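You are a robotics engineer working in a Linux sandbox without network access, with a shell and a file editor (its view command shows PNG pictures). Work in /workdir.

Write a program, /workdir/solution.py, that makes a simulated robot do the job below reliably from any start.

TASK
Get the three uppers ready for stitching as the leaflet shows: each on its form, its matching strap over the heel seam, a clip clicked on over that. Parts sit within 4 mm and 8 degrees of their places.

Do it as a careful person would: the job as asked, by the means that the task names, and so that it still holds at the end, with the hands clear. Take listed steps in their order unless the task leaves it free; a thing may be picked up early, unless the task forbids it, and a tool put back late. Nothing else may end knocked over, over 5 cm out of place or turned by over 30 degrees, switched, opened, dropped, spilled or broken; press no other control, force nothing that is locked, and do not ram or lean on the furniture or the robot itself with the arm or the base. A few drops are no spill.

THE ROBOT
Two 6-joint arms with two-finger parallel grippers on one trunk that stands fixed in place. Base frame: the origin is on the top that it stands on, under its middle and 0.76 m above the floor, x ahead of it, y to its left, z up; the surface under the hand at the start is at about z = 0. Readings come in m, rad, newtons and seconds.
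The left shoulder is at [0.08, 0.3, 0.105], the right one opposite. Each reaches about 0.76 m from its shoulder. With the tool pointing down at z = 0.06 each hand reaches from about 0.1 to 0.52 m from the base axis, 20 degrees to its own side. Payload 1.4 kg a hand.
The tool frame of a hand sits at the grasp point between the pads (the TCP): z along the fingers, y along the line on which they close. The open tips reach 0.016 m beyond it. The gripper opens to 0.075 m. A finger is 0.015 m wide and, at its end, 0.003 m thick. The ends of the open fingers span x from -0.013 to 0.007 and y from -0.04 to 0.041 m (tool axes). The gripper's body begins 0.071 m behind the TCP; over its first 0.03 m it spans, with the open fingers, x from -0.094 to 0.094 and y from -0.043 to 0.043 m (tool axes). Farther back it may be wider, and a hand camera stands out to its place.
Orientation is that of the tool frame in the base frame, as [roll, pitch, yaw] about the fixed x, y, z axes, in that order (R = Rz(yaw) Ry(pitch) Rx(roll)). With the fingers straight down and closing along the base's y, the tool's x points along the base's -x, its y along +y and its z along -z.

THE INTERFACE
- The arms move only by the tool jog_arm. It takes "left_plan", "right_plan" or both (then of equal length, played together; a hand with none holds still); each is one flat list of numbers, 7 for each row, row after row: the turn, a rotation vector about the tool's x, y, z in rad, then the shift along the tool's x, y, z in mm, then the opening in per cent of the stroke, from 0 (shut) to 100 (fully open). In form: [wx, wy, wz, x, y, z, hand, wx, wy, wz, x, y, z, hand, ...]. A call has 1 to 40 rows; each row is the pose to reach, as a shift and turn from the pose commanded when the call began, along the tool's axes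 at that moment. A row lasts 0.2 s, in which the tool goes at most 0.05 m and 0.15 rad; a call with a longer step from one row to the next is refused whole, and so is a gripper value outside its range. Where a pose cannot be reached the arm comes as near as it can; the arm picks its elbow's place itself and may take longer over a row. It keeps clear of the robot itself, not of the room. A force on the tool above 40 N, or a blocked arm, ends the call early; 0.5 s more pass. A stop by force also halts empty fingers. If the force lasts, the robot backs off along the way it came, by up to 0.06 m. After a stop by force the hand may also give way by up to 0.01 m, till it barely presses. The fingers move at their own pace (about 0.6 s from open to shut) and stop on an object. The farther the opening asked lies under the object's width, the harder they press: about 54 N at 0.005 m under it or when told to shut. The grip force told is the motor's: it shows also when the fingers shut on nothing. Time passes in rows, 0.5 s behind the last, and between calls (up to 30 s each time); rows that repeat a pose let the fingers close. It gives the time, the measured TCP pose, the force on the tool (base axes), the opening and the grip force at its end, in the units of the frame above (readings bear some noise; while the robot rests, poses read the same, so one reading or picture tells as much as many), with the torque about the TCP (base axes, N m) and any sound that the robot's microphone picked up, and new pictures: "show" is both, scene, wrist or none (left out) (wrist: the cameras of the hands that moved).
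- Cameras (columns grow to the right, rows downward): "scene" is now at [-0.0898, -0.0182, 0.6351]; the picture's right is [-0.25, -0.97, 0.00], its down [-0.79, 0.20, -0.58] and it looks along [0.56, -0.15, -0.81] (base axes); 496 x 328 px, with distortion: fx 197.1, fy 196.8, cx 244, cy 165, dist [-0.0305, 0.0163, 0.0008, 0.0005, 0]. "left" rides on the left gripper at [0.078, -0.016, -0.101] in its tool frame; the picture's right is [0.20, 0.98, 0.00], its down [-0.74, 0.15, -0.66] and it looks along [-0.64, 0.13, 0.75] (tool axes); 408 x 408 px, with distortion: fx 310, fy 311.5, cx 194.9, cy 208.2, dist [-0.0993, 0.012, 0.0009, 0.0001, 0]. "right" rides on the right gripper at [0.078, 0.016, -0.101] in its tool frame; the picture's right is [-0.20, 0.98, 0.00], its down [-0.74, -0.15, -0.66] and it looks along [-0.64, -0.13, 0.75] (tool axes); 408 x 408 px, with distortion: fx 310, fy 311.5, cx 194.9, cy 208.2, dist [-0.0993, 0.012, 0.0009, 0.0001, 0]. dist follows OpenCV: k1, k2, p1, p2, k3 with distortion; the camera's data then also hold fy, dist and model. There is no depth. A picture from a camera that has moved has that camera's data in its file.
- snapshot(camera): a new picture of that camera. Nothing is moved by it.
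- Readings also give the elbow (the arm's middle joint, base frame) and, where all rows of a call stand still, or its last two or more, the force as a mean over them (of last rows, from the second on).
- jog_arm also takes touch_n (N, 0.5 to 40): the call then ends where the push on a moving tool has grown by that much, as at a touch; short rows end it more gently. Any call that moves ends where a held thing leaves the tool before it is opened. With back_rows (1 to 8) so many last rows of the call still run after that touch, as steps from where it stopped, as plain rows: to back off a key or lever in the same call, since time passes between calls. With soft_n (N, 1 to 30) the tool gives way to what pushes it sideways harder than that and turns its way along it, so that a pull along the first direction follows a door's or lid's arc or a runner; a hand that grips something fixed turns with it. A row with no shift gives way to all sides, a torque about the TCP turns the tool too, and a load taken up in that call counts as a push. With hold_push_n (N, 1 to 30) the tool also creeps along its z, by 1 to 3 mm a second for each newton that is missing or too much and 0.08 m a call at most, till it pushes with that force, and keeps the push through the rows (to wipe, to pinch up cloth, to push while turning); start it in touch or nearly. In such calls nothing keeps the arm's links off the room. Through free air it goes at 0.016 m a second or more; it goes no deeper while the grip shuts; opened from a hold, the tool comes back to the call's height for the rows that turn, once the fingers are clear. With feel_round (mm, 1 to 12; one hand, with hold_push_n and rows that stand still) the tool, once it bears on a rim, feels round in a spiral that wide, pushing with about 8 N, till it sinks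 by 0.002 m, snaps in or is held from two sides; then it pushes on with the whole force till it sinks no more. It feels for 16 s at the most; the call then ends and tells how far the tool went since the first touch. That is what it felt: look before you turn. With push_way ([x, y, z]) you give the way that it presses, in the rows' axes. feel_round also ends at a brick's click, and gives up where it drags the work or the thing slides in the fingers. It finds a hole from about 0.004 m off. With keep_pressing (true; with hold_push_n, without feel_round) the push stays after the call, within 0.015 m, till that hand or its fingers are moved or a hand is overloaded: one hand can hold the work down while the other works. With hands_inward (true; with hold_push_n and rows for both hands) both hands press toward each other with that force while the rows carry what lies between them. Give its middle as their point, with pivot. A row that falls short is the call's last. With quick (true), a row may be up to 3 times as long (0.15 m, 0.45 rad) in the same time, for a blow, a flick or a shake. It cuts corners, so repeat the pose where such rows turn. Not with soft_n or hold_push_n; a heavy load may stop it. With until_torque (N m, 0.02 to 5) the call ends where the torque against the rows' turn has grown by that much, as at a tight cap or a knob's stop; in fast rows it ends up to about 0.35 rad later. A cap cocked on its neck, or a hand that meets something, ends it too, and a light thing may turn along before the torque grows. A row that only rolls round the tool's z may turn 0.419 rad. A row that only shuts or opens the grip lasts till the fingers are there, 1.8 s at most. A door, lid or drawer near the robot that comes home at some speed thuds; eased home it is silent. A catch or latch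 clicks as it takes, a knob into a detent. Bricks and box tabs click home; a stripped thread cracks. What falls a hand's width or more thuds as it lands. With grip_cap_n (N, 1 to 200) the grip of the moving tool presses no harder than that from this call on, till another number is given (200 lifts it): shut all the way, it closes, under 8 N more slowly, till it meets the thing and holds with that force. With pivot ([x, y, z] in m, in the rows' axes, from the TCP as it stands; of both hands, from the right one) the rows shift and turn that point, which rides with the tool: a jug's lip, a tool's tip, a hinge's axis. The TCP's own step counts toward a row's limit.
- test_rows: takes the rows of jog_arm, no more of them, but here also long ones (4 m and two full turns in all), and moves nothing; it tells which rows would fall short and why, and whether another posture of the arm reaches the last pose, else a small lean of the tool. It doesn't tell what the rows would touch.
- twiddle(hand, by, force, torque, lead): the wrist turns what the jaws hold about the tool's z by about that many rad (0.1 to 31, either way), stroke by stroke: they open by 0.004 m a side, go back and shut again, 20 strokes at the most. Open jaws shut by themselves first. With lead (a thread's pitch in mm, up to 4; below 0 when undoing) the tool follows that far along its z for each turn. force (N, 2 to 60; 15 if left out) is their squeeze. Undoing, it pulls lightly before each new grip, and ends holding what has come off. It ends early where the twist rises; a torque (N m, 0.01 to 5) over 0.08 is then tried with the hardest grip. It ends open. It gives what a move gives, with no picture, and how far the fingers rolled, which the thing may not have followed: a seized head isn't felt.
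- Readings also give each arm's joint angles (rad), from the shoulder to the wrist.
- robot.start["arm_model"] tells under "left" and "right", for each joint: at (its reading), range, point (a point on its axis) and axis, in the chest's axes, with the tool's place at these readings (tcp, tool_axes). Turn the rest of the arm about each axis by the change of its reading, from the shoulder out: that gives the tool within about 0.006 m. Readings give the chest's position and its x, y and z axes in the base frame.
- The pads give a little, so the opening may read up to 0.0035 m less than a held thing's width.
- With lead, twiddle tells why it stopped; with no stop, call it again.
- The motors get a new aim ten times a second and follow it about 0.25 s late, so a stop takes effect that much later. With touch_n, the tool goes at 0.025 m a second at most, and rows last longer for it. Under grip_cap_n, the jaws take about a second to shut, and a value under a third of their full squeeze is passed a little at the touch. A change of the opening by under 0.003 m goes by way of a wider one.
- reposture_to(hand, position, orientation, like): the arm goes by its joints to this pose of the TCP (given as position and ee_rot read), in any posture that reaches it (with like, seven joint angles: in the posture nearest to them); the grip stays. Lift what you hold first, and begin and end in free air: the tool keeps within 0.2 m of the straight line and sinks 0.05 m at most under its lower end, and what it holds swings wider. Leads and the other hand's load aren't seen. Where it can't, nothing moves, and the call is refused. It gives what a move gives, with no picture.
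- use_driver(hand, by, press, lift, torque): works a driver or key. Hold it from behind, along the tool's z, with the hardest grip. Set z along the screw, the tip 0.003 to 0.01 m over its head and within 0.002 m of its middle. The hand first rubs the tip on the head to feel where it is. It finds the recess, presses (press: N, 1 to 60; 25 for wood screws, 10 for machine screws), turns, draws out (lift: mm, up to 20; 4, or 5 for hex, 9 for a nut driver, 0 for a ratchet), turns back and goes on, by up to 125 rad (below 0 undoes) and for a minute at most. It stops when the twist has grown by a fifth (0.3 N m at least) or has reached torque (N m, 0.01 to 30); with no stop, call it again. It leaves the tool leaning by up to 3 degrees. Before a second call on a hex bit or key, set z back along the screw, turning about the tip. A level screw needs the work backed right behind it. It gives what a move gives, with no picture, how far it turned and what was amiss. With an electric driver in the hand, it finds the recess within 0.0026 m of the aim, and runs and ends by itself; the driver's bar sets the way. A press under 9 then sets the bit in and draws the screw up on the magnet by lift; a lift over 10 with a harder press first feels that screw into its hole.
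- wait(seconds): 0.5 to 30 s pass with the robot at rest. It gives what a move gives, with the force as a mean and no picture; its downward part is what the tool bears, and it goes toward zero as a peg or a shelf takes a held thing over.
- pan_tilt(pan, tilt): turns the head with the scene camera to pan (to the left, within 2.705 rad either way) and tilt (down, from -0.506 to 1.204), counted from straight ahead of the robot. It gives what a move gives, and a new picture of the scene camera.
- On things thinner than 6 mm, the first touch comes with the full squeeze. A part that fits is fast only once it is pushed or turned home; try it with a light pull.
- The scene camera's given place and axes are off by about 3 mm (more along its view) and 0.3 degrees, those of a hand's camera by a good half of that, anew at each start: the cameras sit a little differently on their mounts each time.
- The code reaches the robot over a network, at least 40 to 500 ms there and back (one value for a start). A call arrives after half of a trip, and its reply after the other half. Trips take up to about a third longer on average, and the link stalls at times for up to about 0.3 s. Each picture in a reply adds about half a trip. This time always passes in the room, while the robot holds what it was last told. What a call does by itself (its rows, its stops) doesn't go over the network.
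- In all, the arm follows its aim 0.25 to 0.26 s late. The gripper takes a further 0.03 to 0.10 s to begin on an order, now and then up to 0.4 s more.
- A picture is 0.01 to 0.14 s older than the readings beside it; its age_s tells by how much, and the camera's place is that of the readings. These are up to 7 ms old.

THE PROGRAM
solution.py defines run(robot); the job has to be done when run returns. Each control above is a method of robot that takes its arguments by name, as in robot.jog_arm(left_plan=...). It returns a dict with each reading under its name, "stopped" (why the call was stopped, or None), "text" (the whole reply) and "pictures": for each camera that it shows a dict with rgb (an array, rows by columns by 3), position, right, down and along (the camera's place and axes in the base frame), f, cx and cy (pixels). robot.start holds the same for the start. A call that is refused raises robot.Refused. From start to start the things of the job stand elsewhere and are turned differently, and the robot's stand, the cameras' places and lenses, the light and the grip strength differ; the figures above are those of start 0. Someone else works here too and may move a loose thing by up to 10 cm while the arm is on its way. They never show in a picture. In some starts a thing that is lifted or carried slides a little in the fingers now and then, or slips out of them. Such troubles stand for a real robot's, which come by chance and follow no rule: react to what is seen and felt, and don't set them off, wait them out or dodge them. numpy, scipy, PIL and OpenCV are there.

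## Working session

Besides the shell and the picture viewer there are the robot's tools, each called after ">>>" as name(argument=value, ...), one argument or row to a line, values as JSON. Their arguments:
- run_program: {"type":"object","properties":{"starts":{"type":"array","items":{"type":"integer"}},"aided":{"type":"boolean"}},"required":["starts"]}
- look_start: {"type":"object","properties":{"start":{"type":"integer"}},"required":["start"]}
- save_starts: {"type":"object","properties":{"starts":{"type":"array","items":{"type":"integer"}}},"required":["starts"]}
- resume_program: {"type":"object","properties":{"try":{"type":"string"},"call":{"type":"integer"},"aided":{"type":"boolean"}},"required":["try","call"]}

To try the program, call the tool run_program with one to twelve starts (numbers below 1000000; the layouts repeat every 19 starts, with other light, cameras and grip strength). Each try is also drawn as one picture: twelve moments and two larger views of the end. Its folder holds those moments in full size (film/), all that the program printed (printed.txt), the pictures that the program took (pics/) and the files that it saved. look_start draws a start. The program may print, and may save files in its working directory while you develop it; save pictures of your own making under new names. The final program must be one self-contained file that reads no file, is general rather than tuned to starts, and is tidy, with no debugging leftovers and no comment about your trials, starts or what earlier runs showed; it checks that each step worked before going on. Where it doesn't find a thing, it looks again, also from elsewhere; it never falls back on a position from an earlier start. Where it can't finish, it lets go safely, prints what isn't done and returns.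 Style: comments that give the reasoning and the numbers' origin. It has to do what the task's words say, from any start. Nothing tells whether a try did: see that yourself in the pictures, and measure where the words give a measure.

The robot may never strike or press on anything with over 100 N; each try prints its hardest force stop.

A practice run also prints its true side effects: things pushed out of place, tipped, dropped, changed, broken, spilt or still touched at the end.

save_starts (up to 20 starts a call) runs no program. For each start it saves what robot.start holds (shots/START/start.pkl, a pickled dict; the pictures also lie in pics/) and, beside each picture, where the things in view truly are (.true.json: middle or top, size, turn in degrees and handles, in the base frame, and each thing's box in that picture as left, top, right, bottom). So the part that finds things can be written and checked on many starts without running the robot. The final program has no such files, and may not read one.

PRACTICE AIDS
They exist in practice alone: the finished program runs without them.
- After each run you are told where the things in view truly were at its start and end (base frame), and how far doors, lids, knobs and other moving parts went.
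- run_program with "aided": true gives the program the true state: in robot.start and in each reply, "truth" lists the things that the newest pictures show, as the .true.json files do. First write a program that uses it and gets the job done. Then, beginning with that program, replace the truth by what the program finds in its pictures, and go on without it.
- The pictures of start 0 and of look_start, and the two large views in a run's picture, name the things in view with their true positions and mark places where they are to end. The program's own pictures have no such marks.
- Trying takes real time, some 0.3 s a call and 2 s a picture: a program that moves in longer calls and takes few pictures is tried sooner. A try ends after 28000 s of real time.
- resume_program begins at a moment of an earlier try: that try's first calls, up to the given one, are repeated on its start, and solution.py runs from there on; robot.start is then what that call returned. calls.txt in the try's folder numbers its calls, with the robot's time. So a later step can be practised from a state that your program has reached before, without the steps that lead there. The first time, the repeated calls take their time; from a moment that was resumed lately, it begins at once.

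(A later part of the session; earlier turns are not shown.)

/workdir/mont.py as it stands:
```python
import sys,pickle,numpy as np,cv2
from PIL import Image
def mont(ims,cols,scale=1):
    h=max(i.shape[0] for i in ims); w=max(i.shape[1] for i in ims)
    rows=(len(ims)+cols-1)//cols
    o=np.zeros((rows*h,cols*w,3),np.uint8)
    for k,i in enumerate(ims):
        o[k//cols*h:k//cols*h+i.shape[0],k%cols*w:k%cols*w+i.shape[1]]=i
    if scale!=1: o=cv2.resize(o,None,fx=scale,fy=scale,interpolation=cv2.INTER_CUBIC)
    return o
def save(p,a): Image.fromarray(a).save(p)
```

>>> run_program(
  starts=[0],
  aided=true,
)

```text
start 0: the program ran to its end; ended at 24 s after 13 calls; force stops 0; side effects: hs strap blue is still touched; picture: runs/003_start0/film.png
truly, at the start (base frame, m): red moulded upper middle [0.389, -0.581, 0.027], turned -158.0 degrees; red folded strap middle [0.25, -0.627, 0.043], turned -94.0 degrees; black moulded upper middle [0.319, 0.006, 0.028], turned -88.0 degrees; black folded strap middle [0.257, -0.534, 0.043], turned -94.0 degrees; blue moulded upper middle [0.364, 0.168, 0.029], turned -85.0 degrees; blue folded strap middle [0.253, -0.581, 0.043], turned -94.0 degrees; binding clip middle [0.207, -0.53, 0.04], turned -94.0 degrees; binding clip middle [0.204, -0.577, 0.04], turned -94.0 degrees; binding clip middle [0.2, -0.624, 0.04], turned -94.0 degrees; gel heel pad middle [0.375, 0.47, 0.018], turned -90.0 degrees; leaflet middle [0.598, -0.216, 0.135], turned -88.0 degrees; white bow middle [0.45, 0.475, 0.005], turned -82.0 degrees; parts rest middle [0.3, 0.512, 0.008], turned -90.0 degrees; right insole middle [0.295, 0.55, 0.017], turned -90.0 degrees; strap holder middle [0.228, -0.579, 0.032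], turned -94.0 degrees; right cup sole middle [0.3, 0.647, 0.007], turned -88.0 degrees
truly, at the end (base frame, m): red moulded upper middle [0.389, -0.581, 0.027], turned -158.0 degrees; red folded strap middle [0.255, -0.633, 0.043], turned -94.0 degrees; black moulded upper middle [0.319, 0.006, 0.028], turned -88.0 degrees; black folded strap middle [0.262, -0.539, 0.043], turned -94.0 degrees; blue moulded upper middle [0.364, 0.168, 0.029], turned -85.0 degrees; blue folded strap middle [0.258, -0.608, 0.043], turned -94.0 degrees; binding clip middle [0.212, -0.536, 0.04], turned -94.0 degrees; binding clip middle [0.209, -0.582, 0.04], turned -94.0 degrees; binding clip middle [0.205, -0.629, 0.04], turned -94.0 degrees; strap holder middle [0.234, -0.584, 0.032], turned -94.0 degrees; gel heel pad middle [0.375, 0.47, 0.018], turned -90.0 degrees; forefoot cushion middle [0.313, 0.47, 0.017], turned -90.0 degrees; white bow middle [0.45, 0.475, 0.005], turned -82.0 degrees; parts rest middle [0.3, 0.512, 0.008], turned -90.0 degrees
wrist_torque: [0.02, -0.02, 0.0]
left_grip_width: 0.0749
left_finger_force: 0.0
left_joint angles: [0.009, 0.436, 0.0, 1.323, 1.412, 1.567, 0.007]
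left_elbow: [0.1926, 0.2977, 0.3438]
right_position: [0.28, -0.5695, 0.0883]
right_ee_rot: [2.92, -0.03, 1.629]
right_wrist_force: [-0.7, 1.3, 0.3]
right_mean force: [-0.58, 2.03, 0.95]
right_wrist_torque: [0.05, 0.05, 0.02]
right_grip_width: 0.075
right_finger_force: 0.0
right_joint angles: [-1.044, 0.367, 0.0, 1.559, 1.141, 1.36, 0.48]
right_elbow: [0.1174, -0.4005, 0.3523]
right joints allow a turn about the tool's z of: [1.571, -2.618]
chest position: [0.0002, -0.0001, 0.1049]
chest axes: [[1.0, 0.0, 0.0], [0.0, 1.0, 0.0], [0.0, 0.0, 1.0]]
head pan, tilt: [-0.255, 0.953]
ERR [ 60.   10.5 -31.7] [  2.08 -12.64   3.13]
time: 22.3
left_position: [0.3922, 0.2963, 0.1185]
left_ee_rot: [-3.138, -0.03, 3.142]
left_wrist_force: [0.4, -0.7, -0.4]
left_mean force: [0.08, 0.03, -0.02]
left_wrist_torque: [-0.01, -0.04, -0.02]
left_grip_width: 0.0749
left_finger_force: 0.0
left_joint angles: [0.009, 0.436, 0.0, 1.323, 1.412, 1.566, 0.007]
left_elbow: [0.1926, 0.2977, 0.3438]
right_position: [0.2473, -0.5626, 0.0832]
right_ee_rot: [3.053, 0.168, -3.14]
right_wrist_force: [-1.4, 0.9, 3.6]
right_mean force: [-1.77, 1.3, 4.38]
right_wrist_torque: [-0.05, -0.01, -0.1]
right_grip_width: 0.0748
right_finger_force: 0.0
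right_joint angles: [-0.939, 0.274, 0.0, 1.662, 1.18, 1.384, -0.946]
right_elbow: [0.1155, -0.3739, 0.3592]
right joints allow a turn about the tool's z of: [3.142, -1.047]
chest position: [0.0002, -0.0001, 0.1049]
chest axes: [[1.0, 0.0, 0.0], [0.0, 1.0, -0.0001], [0.0, 0.0001, 1.0]]
head pan, tilt: [-0.255, 0.953]
ERR [ 47.3  17.4 -36.8] [ 5.07 -9.62  0.52]
time: 23.5
left_position: [0.3922, 0.2963, 0.1185]
left_ee_rot: [-3.138, -0.03, 3.142]
left_wrist_force: [0.5, -0.3, 0.6]
left_wrist_torque: [-0.01, 0.0, 0.02]
left_grip_width: 0.0749
left_finger_force: 0.0
left_joint angles: [0.009, 0.436, 0.0, 1.323, 1.412, 1.566, 0.007]
left_elbow: [0.1926, 0.2977, 0.3438]
right_position: [0.2471, -0.5628, 0.083]
right_ee_rot: [3.056, 0.169, -3.133]
right_wrist_force: [-2.5, 2.0, 4.0]
right_wrist_torque: [-0.05, 0.01, -0.06]
right_grip_width: 0.0748
right_finger_force: 0.0
right_joint angles: [-0.939, 0.271, 0.0, 1.665, 1.175, 1.384, -0.953]
right_elbow: [0.1158, -0.3728, 0.3594]
chest position: [0.0002, -0.0001, 0.1049]
chest axes: [[1.0, 0.0, 0.0], [0.0, 1.0, -0.0001], [0.0, 0.0001, 1.0]]
head pan, tilt: [-0.349, 0.702]
```

```bash
cd /workdir; ls runs/003_start0 runs/003_start0/*/; cat runs/003_start0/calls.txt; grep -E "^(ERR|right_pos|right_ee|right_joint|right_mean|time|stop|[^lrch])" runs/003_start0/printed.txt | head -150
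```

```text
runs/003_start0:
calls.txt
film
film.png
log.pkl
pics
printed.txt
solution.py

runs/003_start0/film/:
00_0s.png
01_0s.png
02_7s.png
03_7s.png
04_13s.png
05_13s.png
06_19s.png
07_19s.png
08_24s.png
09_24s.png
10_24s.png
11_24s.png

runs/003_start0/pics/:
000_left.json
000_left.png
000_right.json
000_right.png
000_scene.json
000_scene.png
001_right.json
001_right.png
002_right.json
002_right.png
003_right.json
003_right.png
004_right.json
004_right.png
006_right.json
006_right.png
007_right.json
007_right.png
008_right.json
008_right.png
009_right.json
009_right.png
011_right.json
011_right.png
012_right.json
012_right.png
013_right.json
013_right.png
015_right.json
015_right.png
016_scene.json
016_scene.png
1 2.0 s jog_arm
2 3.2 s jog_arm
3 4.9 s jog_arm
4 6.5 s jog_arm
5 8.1 s jog_arm
6 9.7 s jog_arm
7 11.3 s jog_arm
8 12.8 s jog_arm
9 14.4 s jog_arm
10 17.0 s jog_arm
11 18.9 s jog_arm
12 22.3 s jog_arm
13 23.5 s pan_tilt
time: 2.0
right_position: [0.3993, -0.222, 0.2484]
right_ee_rot: [3.138, 0.517, -2.97]
right_mean force: [0.23, 0.13, 0.06]
right_joint angles: [0.232, 0.08, 0.0, 1.274, 1.272, 1.597, 0.054]
ERR [-0.7 -2.  -1.6] [ 0.11  0.4  -0.07]
time: 3.2
right_position: [0.4555, -0.1503, 0.2515]
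right_ee_rot: [3.131, 0.47, -2.965]
right_joint angles: [0.375, 0.532, 0.0, 0.625, 1.522, 1.651, 0.178]
ERR [-24.5 -30.3   1.5] [ 0.87 -1.8   0.38]
time: 4.9
right_position: [0.4575, -0.2477, 0.2463]
right_ee_rot: [-3.138, 0.457, -2.974]
right_mean force: [1.41, 0.15, 1.11]
right_joint angles: [0.129, 0.384, 0.0, 0.878, 1.422, 1.557, -0.035]
ERR [-22.5 -27.7  -3.7] [ 0.02 -1.2  -0.49]
time: 6.5
right_position: [0.4553, -0.3587, 0.2495]
right_ee_rot: [-3.134, 0.468, -2.972]
right_mean force: [-1.21, 0.16, -1.06]
right_joint angles: [-0.175, 0.393, 0.0, 0.852, 1.452, 1.424, -0.309]
ERR [-24.7 -28.7  -0.5] [-0.07 -1.85 -0.47]
time: 8.1
right_position: [0.4219, -0.359, 0.1661]
right_ee_rot: [-3.14, 0.457, -2.972]
right_mean force: [1.05, -0.13, 0.43]
right_joint angles: [-0.194, 0.127, 0.0, 1.543, 1.037, 1.414, -0.33]
ERR [-18.1 -29.   -3.9] [ 0.12 -1.18 -0.32]
time: 9.7
right_position: [0.4195, -0.2492, 0.1665]
right_ee_rot: [3.138, 0.456, -2.965]
right_mean force: [-0.18, 0.36, -0.83]
right_joint angles: [0.134, 0.103, 0.0, 1.573, 1.011, 1.55, -0.037]
ERR [-20.5 -29.2  -3.5] [ 0.38 -1.08  0.21]
time: 11.3
right_position: [0.4206, -0.1487, 0.1706]
right_ee_rot: [3.136, 0.466, -2.967]
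right_mean force: [-1.17, -0.77, -0.73]
right_joint angles: [0.417, 0.211, 0.0, 1.431, 1.044, 1.676, 0.218]
ERR [-19.4 -28.7   0.6] [ 0.58 -1.62  0.14]
time: 12.8
right_position: [0.3236, -0.2175, 0.1847]
right_ee_rot: [3.133, 0.047, -3.088]
right_joint angles: [0.271, 0.162, 0.0, 1.405, 1.527, 1.573, 0.216]
ERR [ 23.6   2.5 -15.3] [  0.83 -12.68   3.03]
time: 14.4
right_position: [0.2905, -0.2163, 0.092]
right_ee_rot: [3.124, 0.213, -3.089]
right_mean force: [0.87, 0.1, 0.29]
right_joint angles: [0.328, -0.129, 0.0, 2.061, 0.998, 1.611, 0.269]
ERR [ 40.5   3.7 -28. ] [  1.32 -12.17   3.11]
time: 17.0
right_position: [0.2993, -0.495, 0.119]
right_ee_rot: [2.949, 0.099, 2.148]
right_mean force: [-1.3, 0.56, -0.91]
right_joint angles: [-0.801, 0.173, 0.0, 1.662, 1.173, 1.401, 0.192]
ERR [ 49.3   5.  -31. ] [  0.95 -12.36   3.61]
time: 18.9
right_position: [0.28, -0.5695, 0.0883]
right_ee_rot: [2.92, -0.03, 1.629]
right_mean force: [-0.58, 2.03, 0.95]
right_joint angles: [-1.044, 0.367, 0.0, 1.559, 1.141, 1.36, 0.48]
ERR [ 60.   10.5 -31.7] [  2.08 -12.64   3.13]
time: 22.3
right_position: [0.2473, -0.5626, 0.0832]
right_ee_rot: [3.053, 0.168, -3.14]
right_mean force: [-1.77, 1.3, 4.38]
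right_joint angles: [-0.939, 0.274, 0.0, 1.662, 1.18, 1.384, -0.946]
ERR [ 47.3  17.4 -36.8] [ 5.07 -9.62  0.52]
time: 23.5
right_position: [0.2471, -0.5628, 0.083]
right_ee_rot: [3.056, 0.169, -3.133]
right_joint angles: [-0.939, 0.271, 0.0, 1.665, 1.175, 1.384, -0.953]
```

View /workdir/runs/003_start0/film.png

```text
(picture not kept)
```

```bash
cd /workdir; cat > show.py <<'E'
import sys,numpy as np,cv2
from PIL import Image
from mont import *
# usage: show.py out cols scale flip files...
out,cols,scale,flip=sys.argv[1],int(sys.argv[2]),float(sys.argv[3]),int(sys.argv[4])
ims=[]
for f in sys.argv[5:]:
    a=np.array(Image.open(f).convert('RGB'))
    if flip and 'scene' not in f: a=a[::-1,::-1].copy()
    a=cv2.resize(a,None,fx=scale,fy=scale,interpolation=cv2.INTER_CUBIC)
    cv2.putText(a,f.split('/')[-1][:-4],(4,16),0,0.5,(255,255,0),1)
    ims.append(a)
save(out,mont(ims,cols))
E
P=runs/003_start0/pics; python3 show.py v/a.png 2 2 1 $P/001_right.png $P/002_right.png $P/003_right.png $P/004_right.png;  python3 show.py v/b.png 2 2 1 $P/006_right.png $P/007_right.png $P/008_right.png $P/009_right.png; python3 show.py v/c.png 2 2 1 $P/011_right.png $P/012_right.png $P/013_right.png $P/015_right.png; grep -v -E "^(left|right|chest|head|time|ERR)" runs/003_start0/printed.txt
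```

```text
(no output)
```

View /workdir/v/a.png

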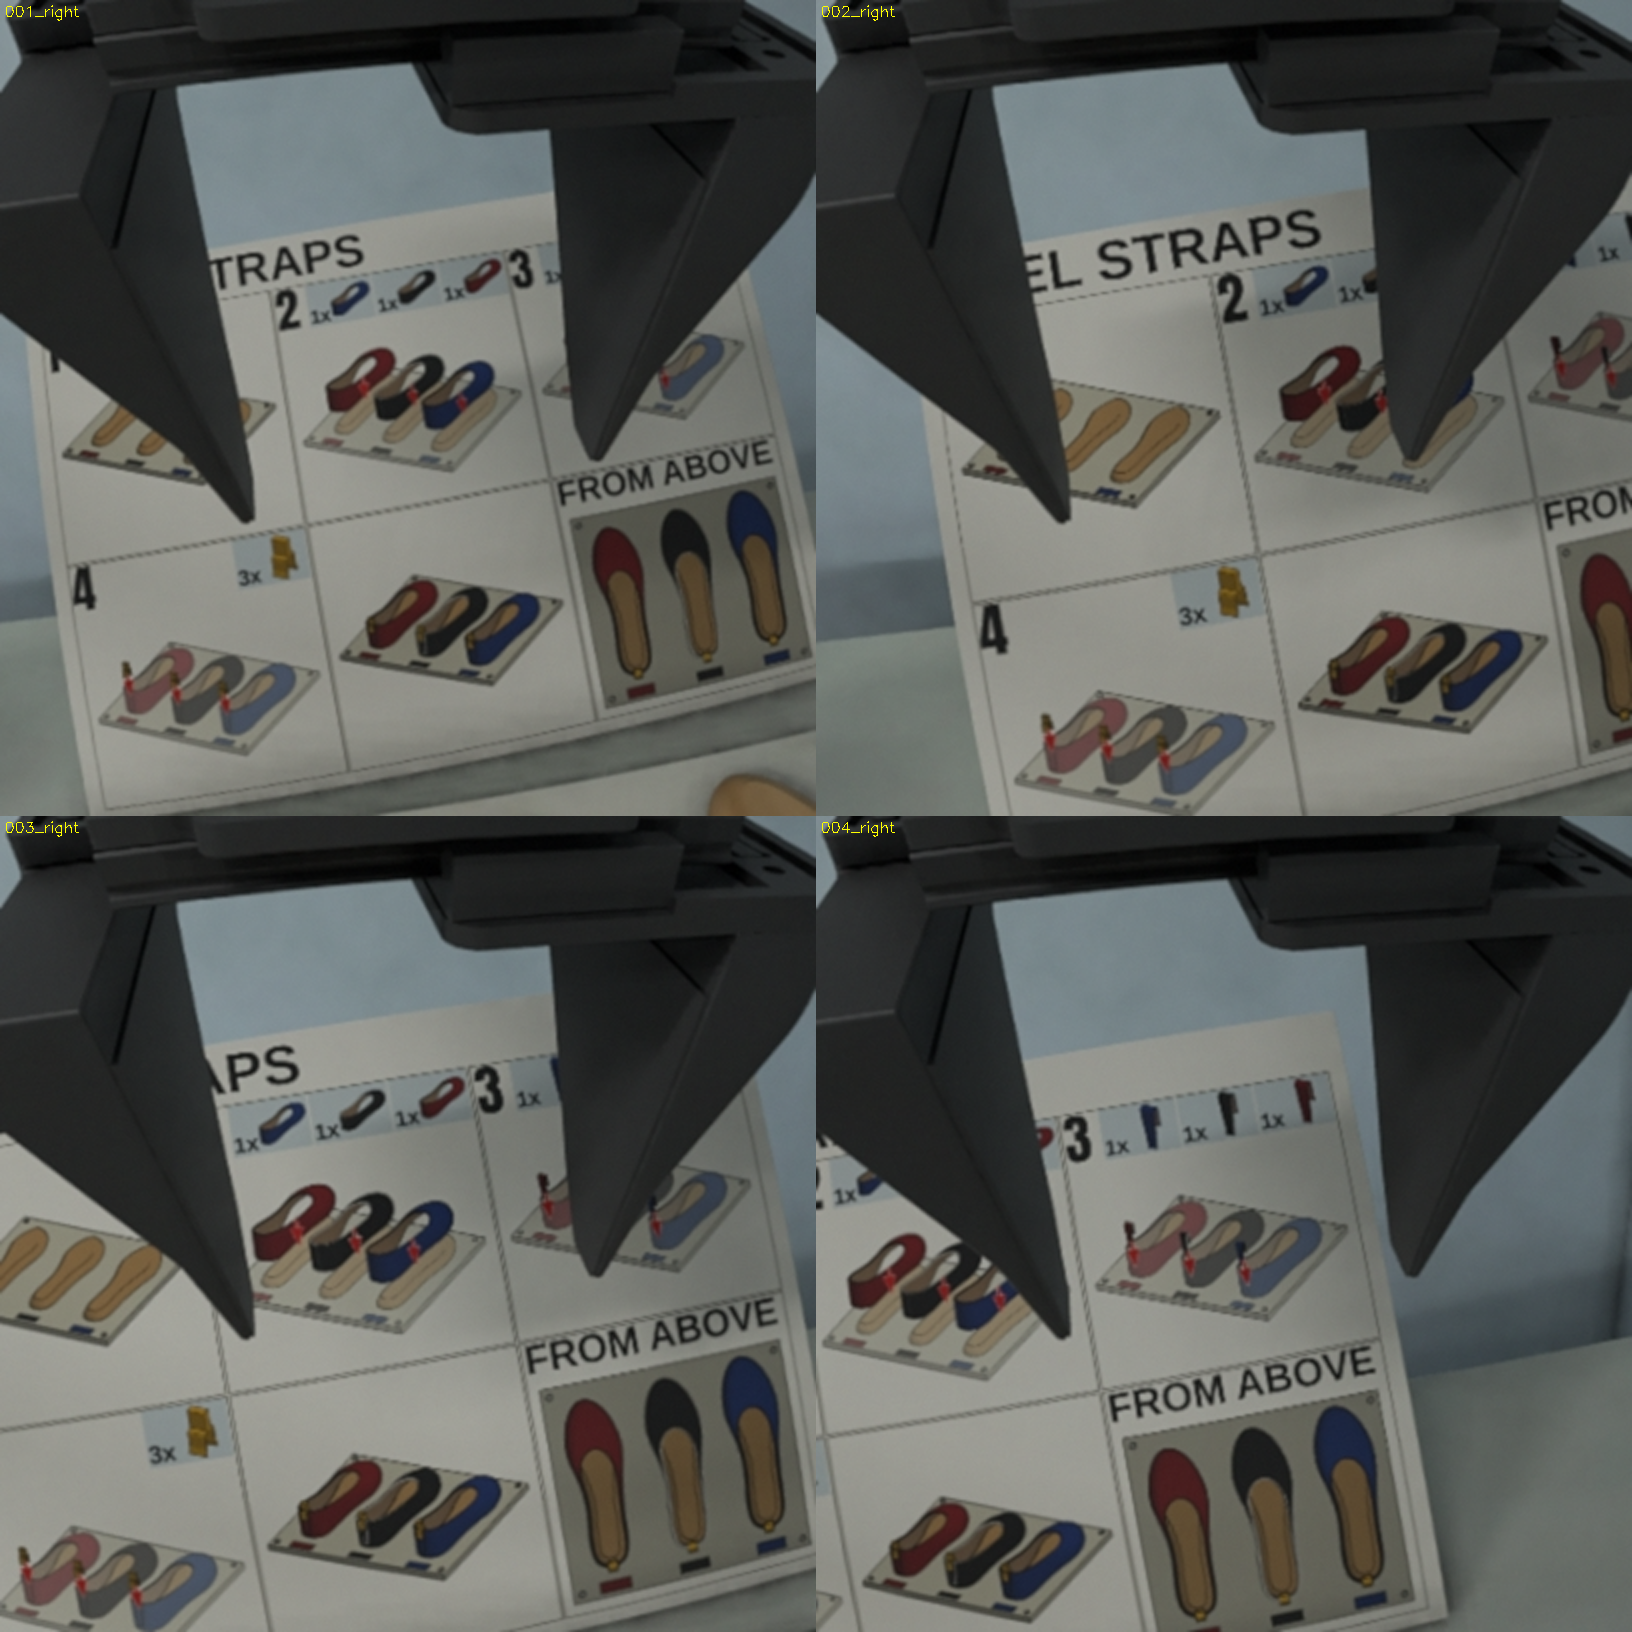

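View /workdir/v/b.png

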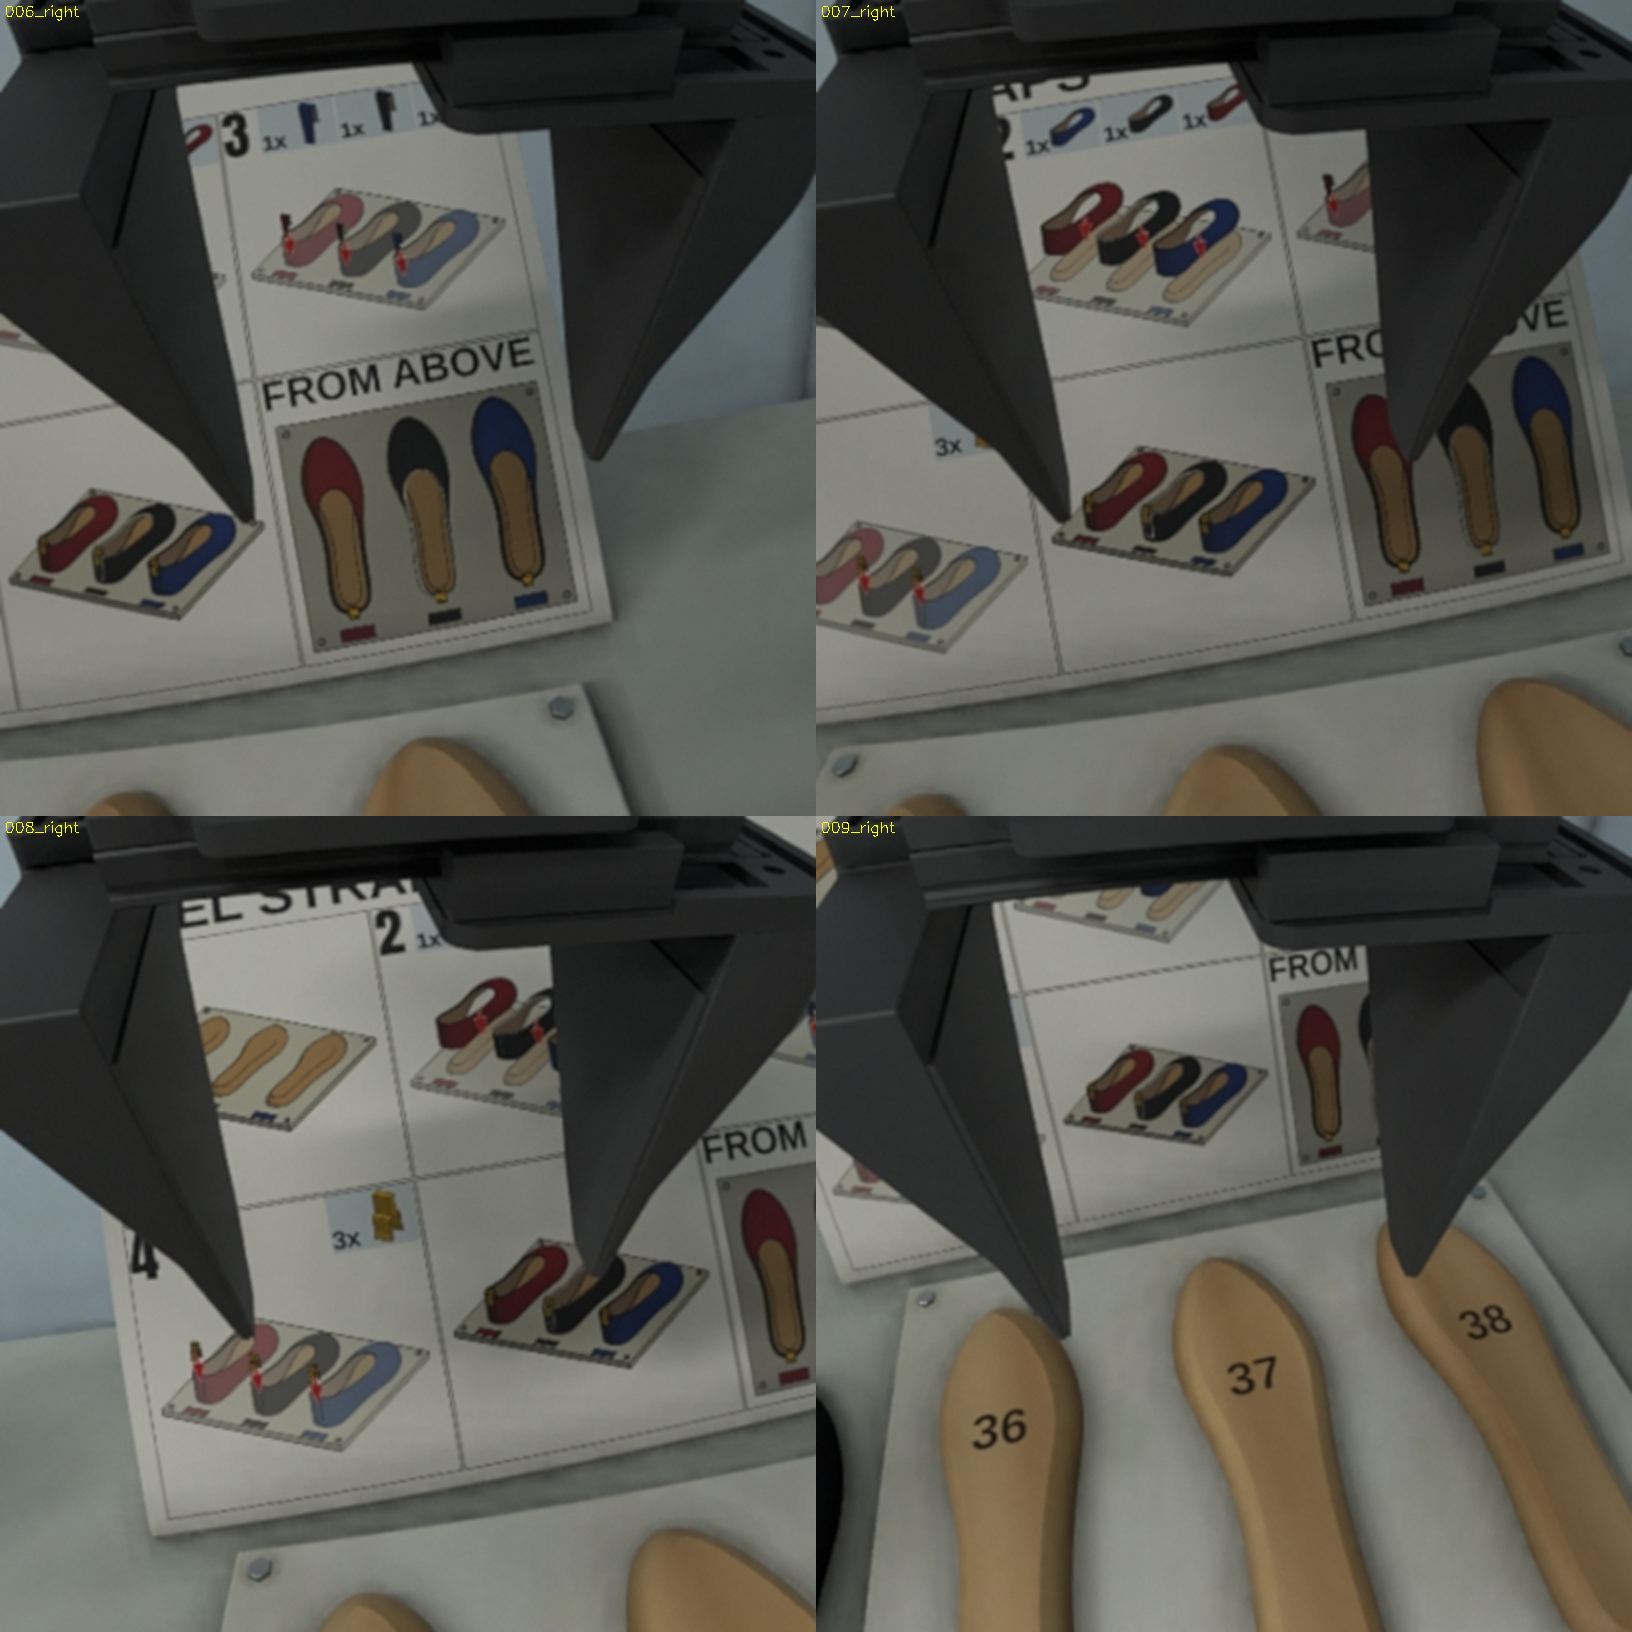

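View /workdir/v/c.png

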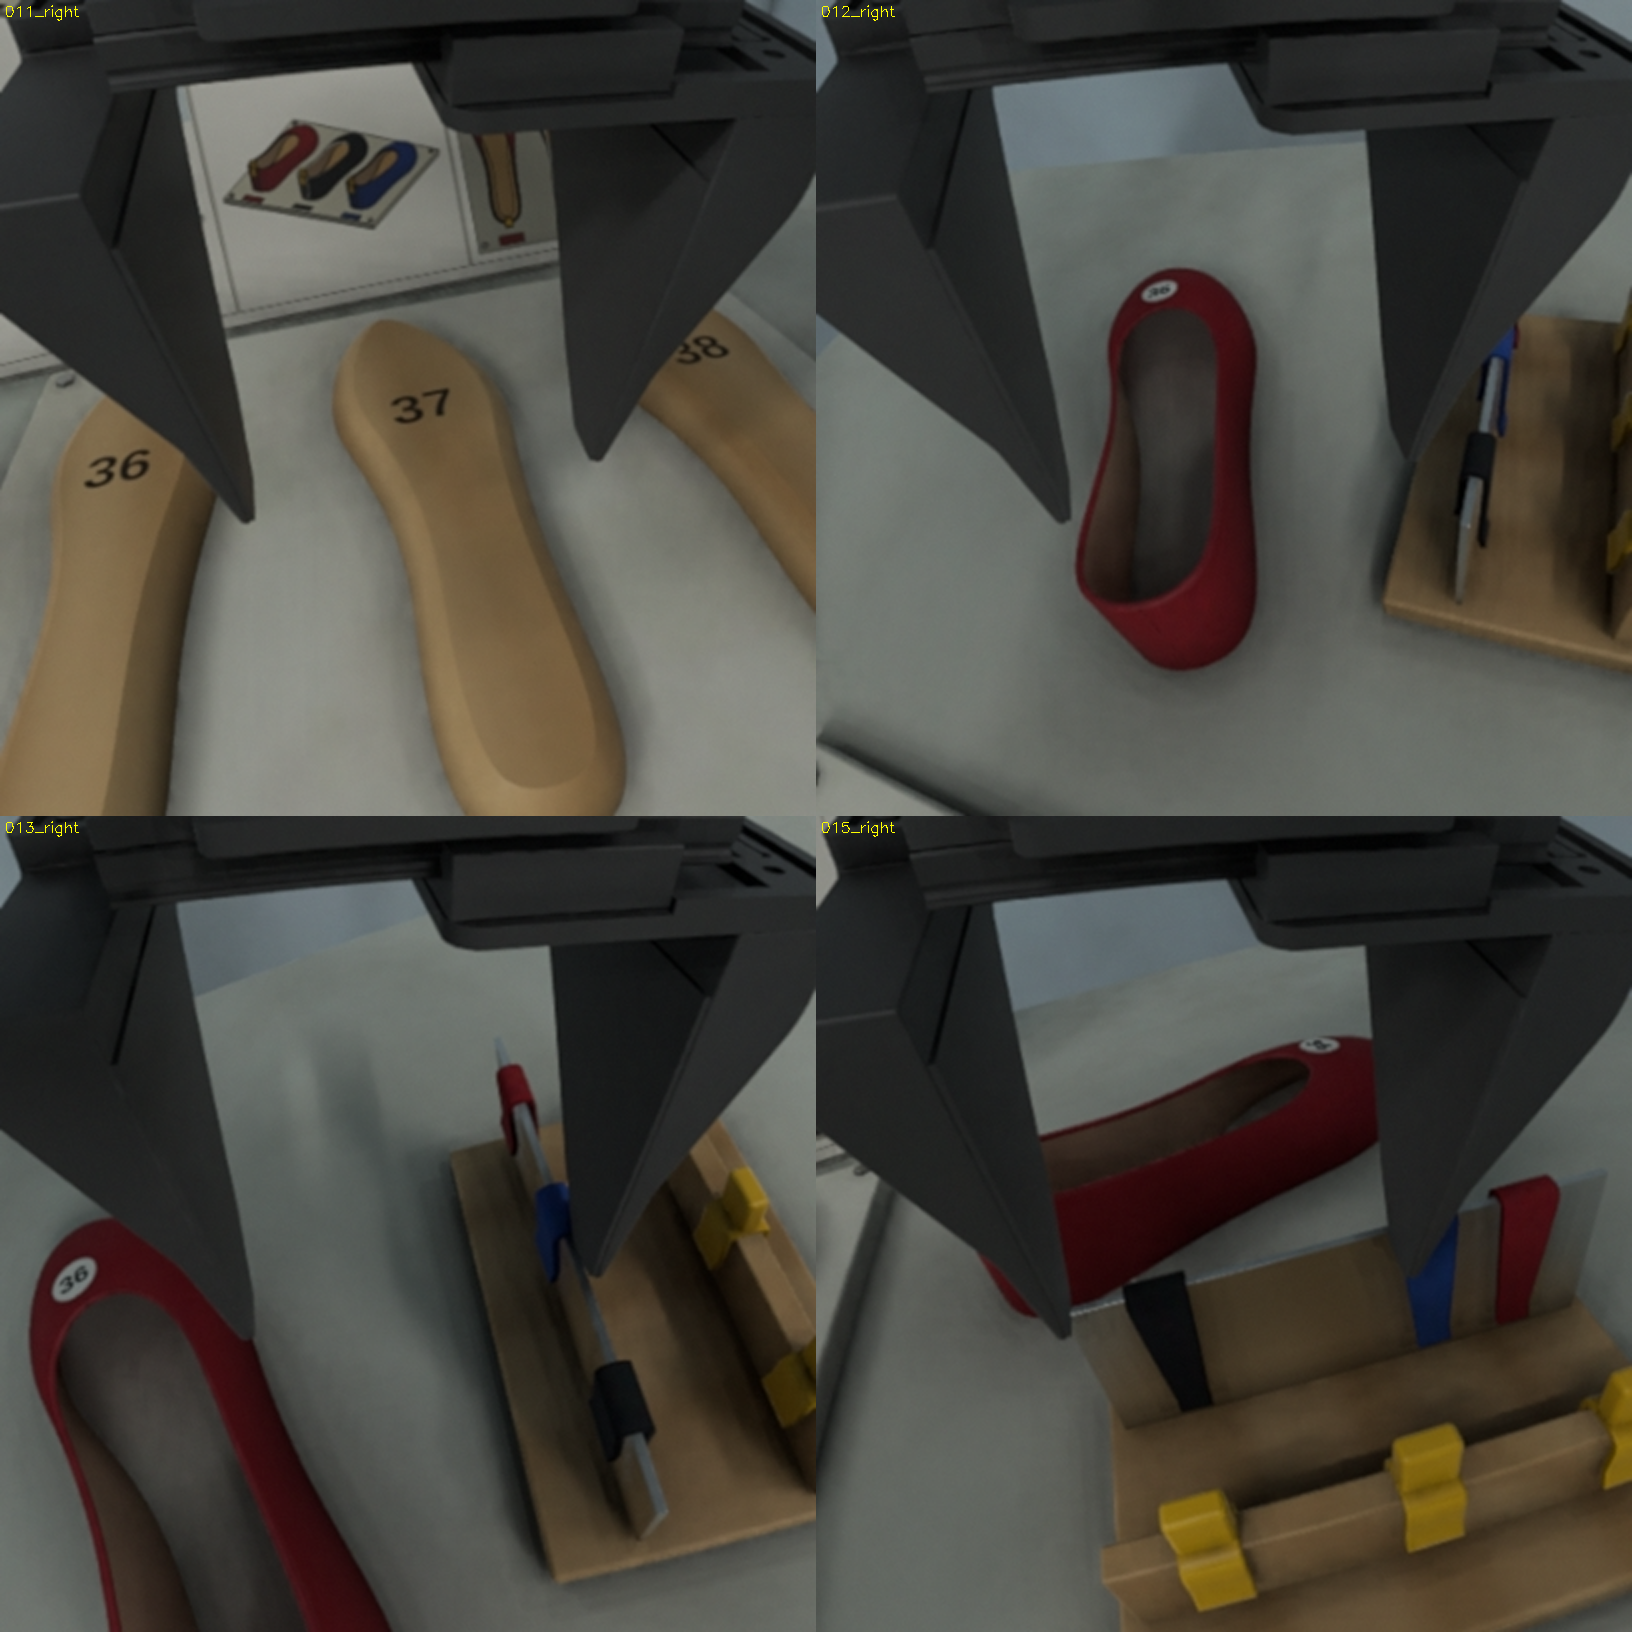

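```bash
cd /workdir
cat > kin.py <<'E'
import numpy as np
from scipy.spatial.transform import Rotation as Rot
def rpy(v): return Rot.from_euler('xyz',v).as_matrix()
def rv(v): return Rot.from_rotvec(v).as_matrix()
def logR(R): return Rot.from_matrix(R).as_rotvec()
def Rx(a): c,s=np.cos(a),np.sin(a); return np.array([[1,0,0],[0,c,-s],[0,s,c]])
def Ry(a): c,s=np.cos(a),np.sin(a); return np.array([[c,0,s],[0,1,0],[-s,0,c]])
def Rz(a): c,s=np.cos(a),np.sin(a); return np.array([[c,-s,0],[s,c,0],[0,0,1]])
def T_(R=np.eye(3),p=(0,0,0)):
    T=np.eye(4); T[:3,:3]=R; T[:3,3]=p; return T
def inv(T): return T_(T[:3,:3].T,-T[:3,:3].T@T[:3,3])
DOWN=np.diag([-1.,1,-1])
def ori(yaw=0,pitch=0,roll=0):
    return Rz(np.radians(yaw))@Ry(-np.radians(pitch))@Rx(np.radians(roll))@DOWN
L1,L2,BEND,L3,L4,CRANK=0.264,0.25224,0.24017,0.07395,0.1663,0.044
LO=np.array([-2.583,-1.536,0.035,-1.536,-1.536,-2.059]); HI=np.array([3.019,2.059,3.054,1.536,1.536,2.059])
def q_of(side,j):
    s=1 if side=='right' else -1
    return np.array([s*j[0],j[1],j[3],j[4],s*(j[5]-np.pi/2),s*j[6]])
def fk(side,q,frames=False):
    y=-0.3 if side=='right' else 0.3
    F=[]
    T=T_(Rz(q[0]),(0.06,y,0.105)); F.append((T,2))
    T=T@T_(Ry(q[1]),(0.02,0,0)); F.append((T,1))
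    T=T@T_(Ry(q[2]),(0,0,L1)); F.append((T,1))
    T=T@T_(Ry(q[3]),(-0.06,0,0.245)); F.append((T,1))
    T=T@T_(Rx(q[4]),(0,0,L3)); F.append((T,0))
    T=T@T_(Rz(q[5])); F.append((T,2))
    T=T@T_(p=(CRANK,0,L4))
    return (T,F) if frames else T
def ik(side,T):
    y=-0.3 if side=='right' else 0.3
    R=T[:3,:3]; W=T[:3,3]-R@[CRANK,0,L4]-[0.06,y,0.105]
    q1=np.arctan2(W[1],W[0]); M=Rz(-q1)@R
    pitch=np.arctan2(M[0,2],M[2,2])%(2*np.pi); q5=-np.arcsin(np.clip(M[1,2],-1,1)); q6=np.arctan2(M[1,0],M[1,1])
    r=np.hypot(W[0],W[1])-0.02-L3*np.sin(pitch); h=W[2]-L3*np.cos(pitch)
    c=(r*r+h*h-L1**2-L2**2)/(2*L1*L2)
    e=np.arccos(np.clip(c,-1,1))
    q2=np.arctan2(r,h)-np.arctan2(L2*np.sin(e),L1+L2*np.cos(e)); q3=e+BEND
    q=np.array([q1,q2,q3,pitch-q2-q3,q5,q6])
    m=min((q-LO).min(),(HI-q).min(),e-0.25 if c<1 else -0.25-(c-1))
    return q,m
E
python3 -c "
from kin import *
import pickle
np.set_printoptions(precision=4,suppress=True)
log=pickle.load(open('runs/003_start0/log.pkl','rb'))
for r in log:
  for side in ['right']+(['left'] if r is log[0] else []):
    q=q_of(side,r[side+'_joint angles']); T=fk(side,q); M=T_(rpy(r[side+'_ee_rot']),r[side+'_position'])
    print((T[:3,3]-M[:3,3])*1000,np.degrees(logR(T[:3,:3]@M[:3,:3].T)),ik(side,M)[0]-q)
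print(log[0].keys()); print(log[0]['truth']); print(log[1]['text']); print(log[1]['stopped'])
for r in log:
    p=r['pictures']['right']; M=T_(rpy(r['right_ee_rot']),r['right_position']); C=T_(np.c_[p['right'],p['down'],p['along']],p['position']); X=inv(M)@C; print(X[:3,3],X[:3,2],X[:3,0],p['age_s'])
"
```

```text
[-0.4692  0.0124  0.3664] [ 0.033   0.0533 -0.0721] [-0.0002  0.0002  0.0017 -0.0027 -0.     -0.0016]
[ 0.1253 -0.1304  0.1546] [ 0.0001 -0.0325 -0.0232] [ 0.0004 -0.      0.0007 -0.0002  0.     -0.    ]
[-0.2169 -0.0791  0.0562] [-0.0671  0.0515 -0.0722] [-0.0005 -0.0015  0.0032 -0.0031 -0.0015 -0.0012]
[-0.1541  0.0049  0.1298] [ 0.0149 -0.0424  0.028 ] [ 0.0001  0.0015 -0.0019  0.0011  0.0004  0.0004]
[ 0.0982  0.0501 -0.4411] [ 0.0875  0.0947 -0.0072] [ 0.0004 -0.0018  0.001  -0.0011  0.0012 -0.0003]
[ 0.1663 -0.0228  0.6018] [-0.0251 -0.1964  0.0705] [ 0.0002  0.0022 -0.0009  0.002   0.0008  0.0012]
[ 0.0782 -0.4786 -0.1136] [-0.0549  0.0468 -0.1031] [ 0.0009 -0.0009  0.0008 -0.0008 -0.0012 -0.0005]
[ 0.2317 -0.2084  0.2449] [-0.0999 -0.0605 -0.1021] [-0.0003 -0.0005  0.0015 -0.0008 -0.0027 -0.001 ]
[-0.2404  0.0776 -0.2699] [-0.0308  0.0007  0.0653] [-0.0009  0.0009 -0.0022  0.0011 -0.0005  0.0003]
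[0.2904 0.1179 0.2232] [ 0.0473 -0.0865  0.0185] [0.0001 0.0005 0.0004 0.0008 0.0004 0.0004]
[ 0.0005  0.3802 -0.0881] [-0.0185  0.0334  0.1364] [-0.0013  0.0005 -0.0008 -0.     -0.0005  0.0012]
[ 0.0516 -0.1134 -0.4122] [ 0.014   0.0121 -0.0082] [ 0.     -0.0009 -0.0004  0.001  -0.0001 -0.0001]
[-0.3738  0.1083 -0.0677] [0.0333 0.0968 0.0266] [ 0.0002 -0.0003 -0.0001 -0.0013 -0.001   0.0007]
dict_keys(['stopped', 'text', 'time', 'left_position', 'left_ee_rot', 'left_wrist_force', 'left_mean force', 'left_wrist_torque', 'left_grip_width', 'left_finger_force', 'left_joint angles', 'left_elbow', 'right_position', 'right_ee_rot', 'right_wrist_force', 'right_mean force', 'right_wrist_torque', 'right_grip_width', 'right_finger_force', 'right_joint angles', 'right_elbow', "right joints allow a turn about the tool's z of", 'chest position', 'chest axes', 'head pan, tilt', 'truth', 'pictures'])
[{'name': 'red moulded upper', 'centre': [0.389, -0.581, 0.027], 'size': [0.077, 0.232, 0.055], 'yaw': -158.0, 'tilt': 0, 'foot_top_z': [0.0, 0.055]}, {'name': 'red folded strap', 'centre': [0.25, -0.627, 0.043], 'size': [0.015, 0.011, 0.046], 'yaw': -94.0, 'tilt': 0, 'foot_top_z': [0.02, 0.066]}, {'name': 'black moulded upper', 'centre': [0.319, 0.006, 0.028], 'size': [0.079, 0.238, 0.056], 'yaw': -88.0, 'tilt': 0, 'foot_top_z': [0.0, 0.056]}, {'name': 'black folded strap', 'centre': [0.257, -0.534, 0.043], 'size': [0.015, 0.011, 0.046], 'yaw': -94.0, 'tilt': 0, 'foot_top_z': [0.02, 0.066]}, {'name': 'blue moulded upper', 'centre': [0.364, 0.168, 0.029], 'size': [0.081, 0.245, 0.058], 'yaw': -85.0, 'tilt': 0, 'foot_top_z': [0.0, 0.058]}, {'name': 'blue folded strap', 'centre': [0.253, -0.581, 0.043], 'size': [0.015, 0.011, 0.046], 'yaw': -94.0, 'tilt': 0, 'foot_top_z': [0.02, 0.066]}, {'name':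 'binding clip', 'centre': [0.207, -0.53, 0.04], 'size': [0.013, 0.017, 0.031], 'yaw': -94.0, 'tilt': 0, 'foot_top_z': [0.024, 0.055]}, {'name': 'binding clip', 'centre': [0.204, -0.577, 0.04], 'size': [0.013, 0.017, 0.031], 'yaw': -94.0, 'tilt': 0, 'foot_top_z': [0.024, 0.055]}, {'name': 'binding clip', 'centre': [0.2, -0.624, 0.04], 'size': [0.013, 0.017, 0.031], 'yaw': -94.0, 'tilt': 0, 'foot_top_z': [0.024, 0.055]}, {'name': 'gel heel pad', 'centre': [0.375, 0.47, 0.018], 'size': [0.023, 0.029, 0.006], 'yaw': -90.0, 'tilt': 0, 'foot_top_z': [0.015, 0.021]}, {'name': 'white bow', 'centre': [0.45, 0.475, 0.005], 'size': [0.038, 0.018, 0.01], 'yaw': -82.0, 'tilt': 0, 'foot_top_z': [0.0, 0.01]}, {'name': 'leaflet', 'centre': [0.598, -0.216, 0.135], 'size': [0.42, 0.183, 0.27], 'yaw': -88.0, 'tilt': 0, 'foot_top_z': [0.0, 0.27]}, {'name': 'parts rest', 'centre': [0.3, 0.512, 0.008], 'size': [0.135, 0.19, 0.015], 'yaw': -90.0, 'tilt': 0, 'foot_top_z': [0.0, 0.015]}, {'name': 'right insole', 'centre': [0.295, 0.55, 0.017], 'size': [0.063, 0.19, 0.003], 'yaw': -90.0, 'tilt': 0, 'foot_top_z': [0.015, 0.018]}, {'name': 'right cup sole', 'centre': [0.3, 0.647, 0.007], 'size': [0.07, 0.197, 0.014], 'yaw': -88.0, 'tilt': 0, 'foot_top_z': [0.0, 0.014]}]
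time: 3.2
left_position: [0.3921, 0.2965, 0.1185]
left_ee_rot: [-3.138, -0.03, 3.142]
left_wrist_force: [0.2, 0.0, -1.1]
left_wrist_torque: [0.01, -0.02, -0.01]
left_grip_width: 0.0749
left_finger_force: 0.1
left_joint angles: [0.007, 0.436, 0.0, 1.323, 1.412, 1.567, 0.007]
left_elbow: [0.1926, 0.2977, 0.3438]
right_position: [0.4555, -0.1503, 0.2515]
right_ee_rot: [3.131, 0.47, -2.965]
right_wrist_force: [1.6, 0.7, 0.0]
right_wrist_torque: [0.02, -0.02, 0.06]
right_grip_width: 0.075
right_finger_force: 0.0
right_joint angles: [0.375, 0.532, 0.0, 0.625, 1.522, 1.651, 0.178]
right_elbow: [0.2037, -0.2448, 0.333]
right hand out of reach, approached as far as the arm can: row 3 (row 3: joint 4 at its end (1 is at the shoulder); short by 0.005 m and 0.0 rad)
right joints allow a turn about the tool's z of: [1.92, -2.269]
chest position: [0.0002, -0.0001, 0.1049]
chest axes: [[1.0, 0.0, 0.0], [0.0, 1.0, 0.0], [0.0, 0.0, 1.0]]
head pan, tilt: [-0.255, 0.953]
None
[ 0.0768  0.0159 -0.1003] [-0.6412 -0.1332  0.7558] [-0.203   0.9792  0.0005] 0.051
[ 0.0766  0.0159 -0.1002] [-0.6413 -0.1335  0.7556] [-0.2027  0.9793  0.001 ] 0.048
[ 0.0768  0.0156 -0.1003] [-0.6429 -0.1317  0.7545] [-0.2014  0.9796 -0.0005] 0.03
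[ 0.0768  0.0157 -0.1002] [-0.6421 -0.1323  0.7551] [-0.2025  0.9792 -0.0006] 0.046
[ 0.0768  0.0156 -0.0999] [-0.643  -0.1323  0.7544] [-0.2014  0.9795 -0.    ] 0.039
[ 0.0766  0.0158 -0.1005] [-0.6413 -0.1336  0.7556] [-0.2031  0.9792  0.0007] 0.032
[ 0.0767  0.0159 -0.1002] [-0.6424 -0.134   0.7544] [-0.2027  0.9792  0.0012] 0.038
[ 0.0766  0.016  -0.1002] [-0.6428 -0.1332  0.7544] [-0.2017  0.9795  0.0011] 0.031
[ 0.0766  0.0159 -0.1004] [-0.6423 -0.1332  0.7549] [-0.2021  0.9794  0.0009] 0.057
[ 0.0768  0.0169 -0.1007] [-0.6435 -0.1337  0.7536] [-0.2013  0.9796  0.002 ] 0.047
[ 0.0776  0.0172 -0.1003] [-0.643  -0.1335  0.7543] [-0.2021  0.9794  0.001 ] 0.039
[ 0.0766  0.0156 -0.1005] [-0.6417 -0.1319  0.7556] [-0.2012  0.9795  0.0001] 0.054
```

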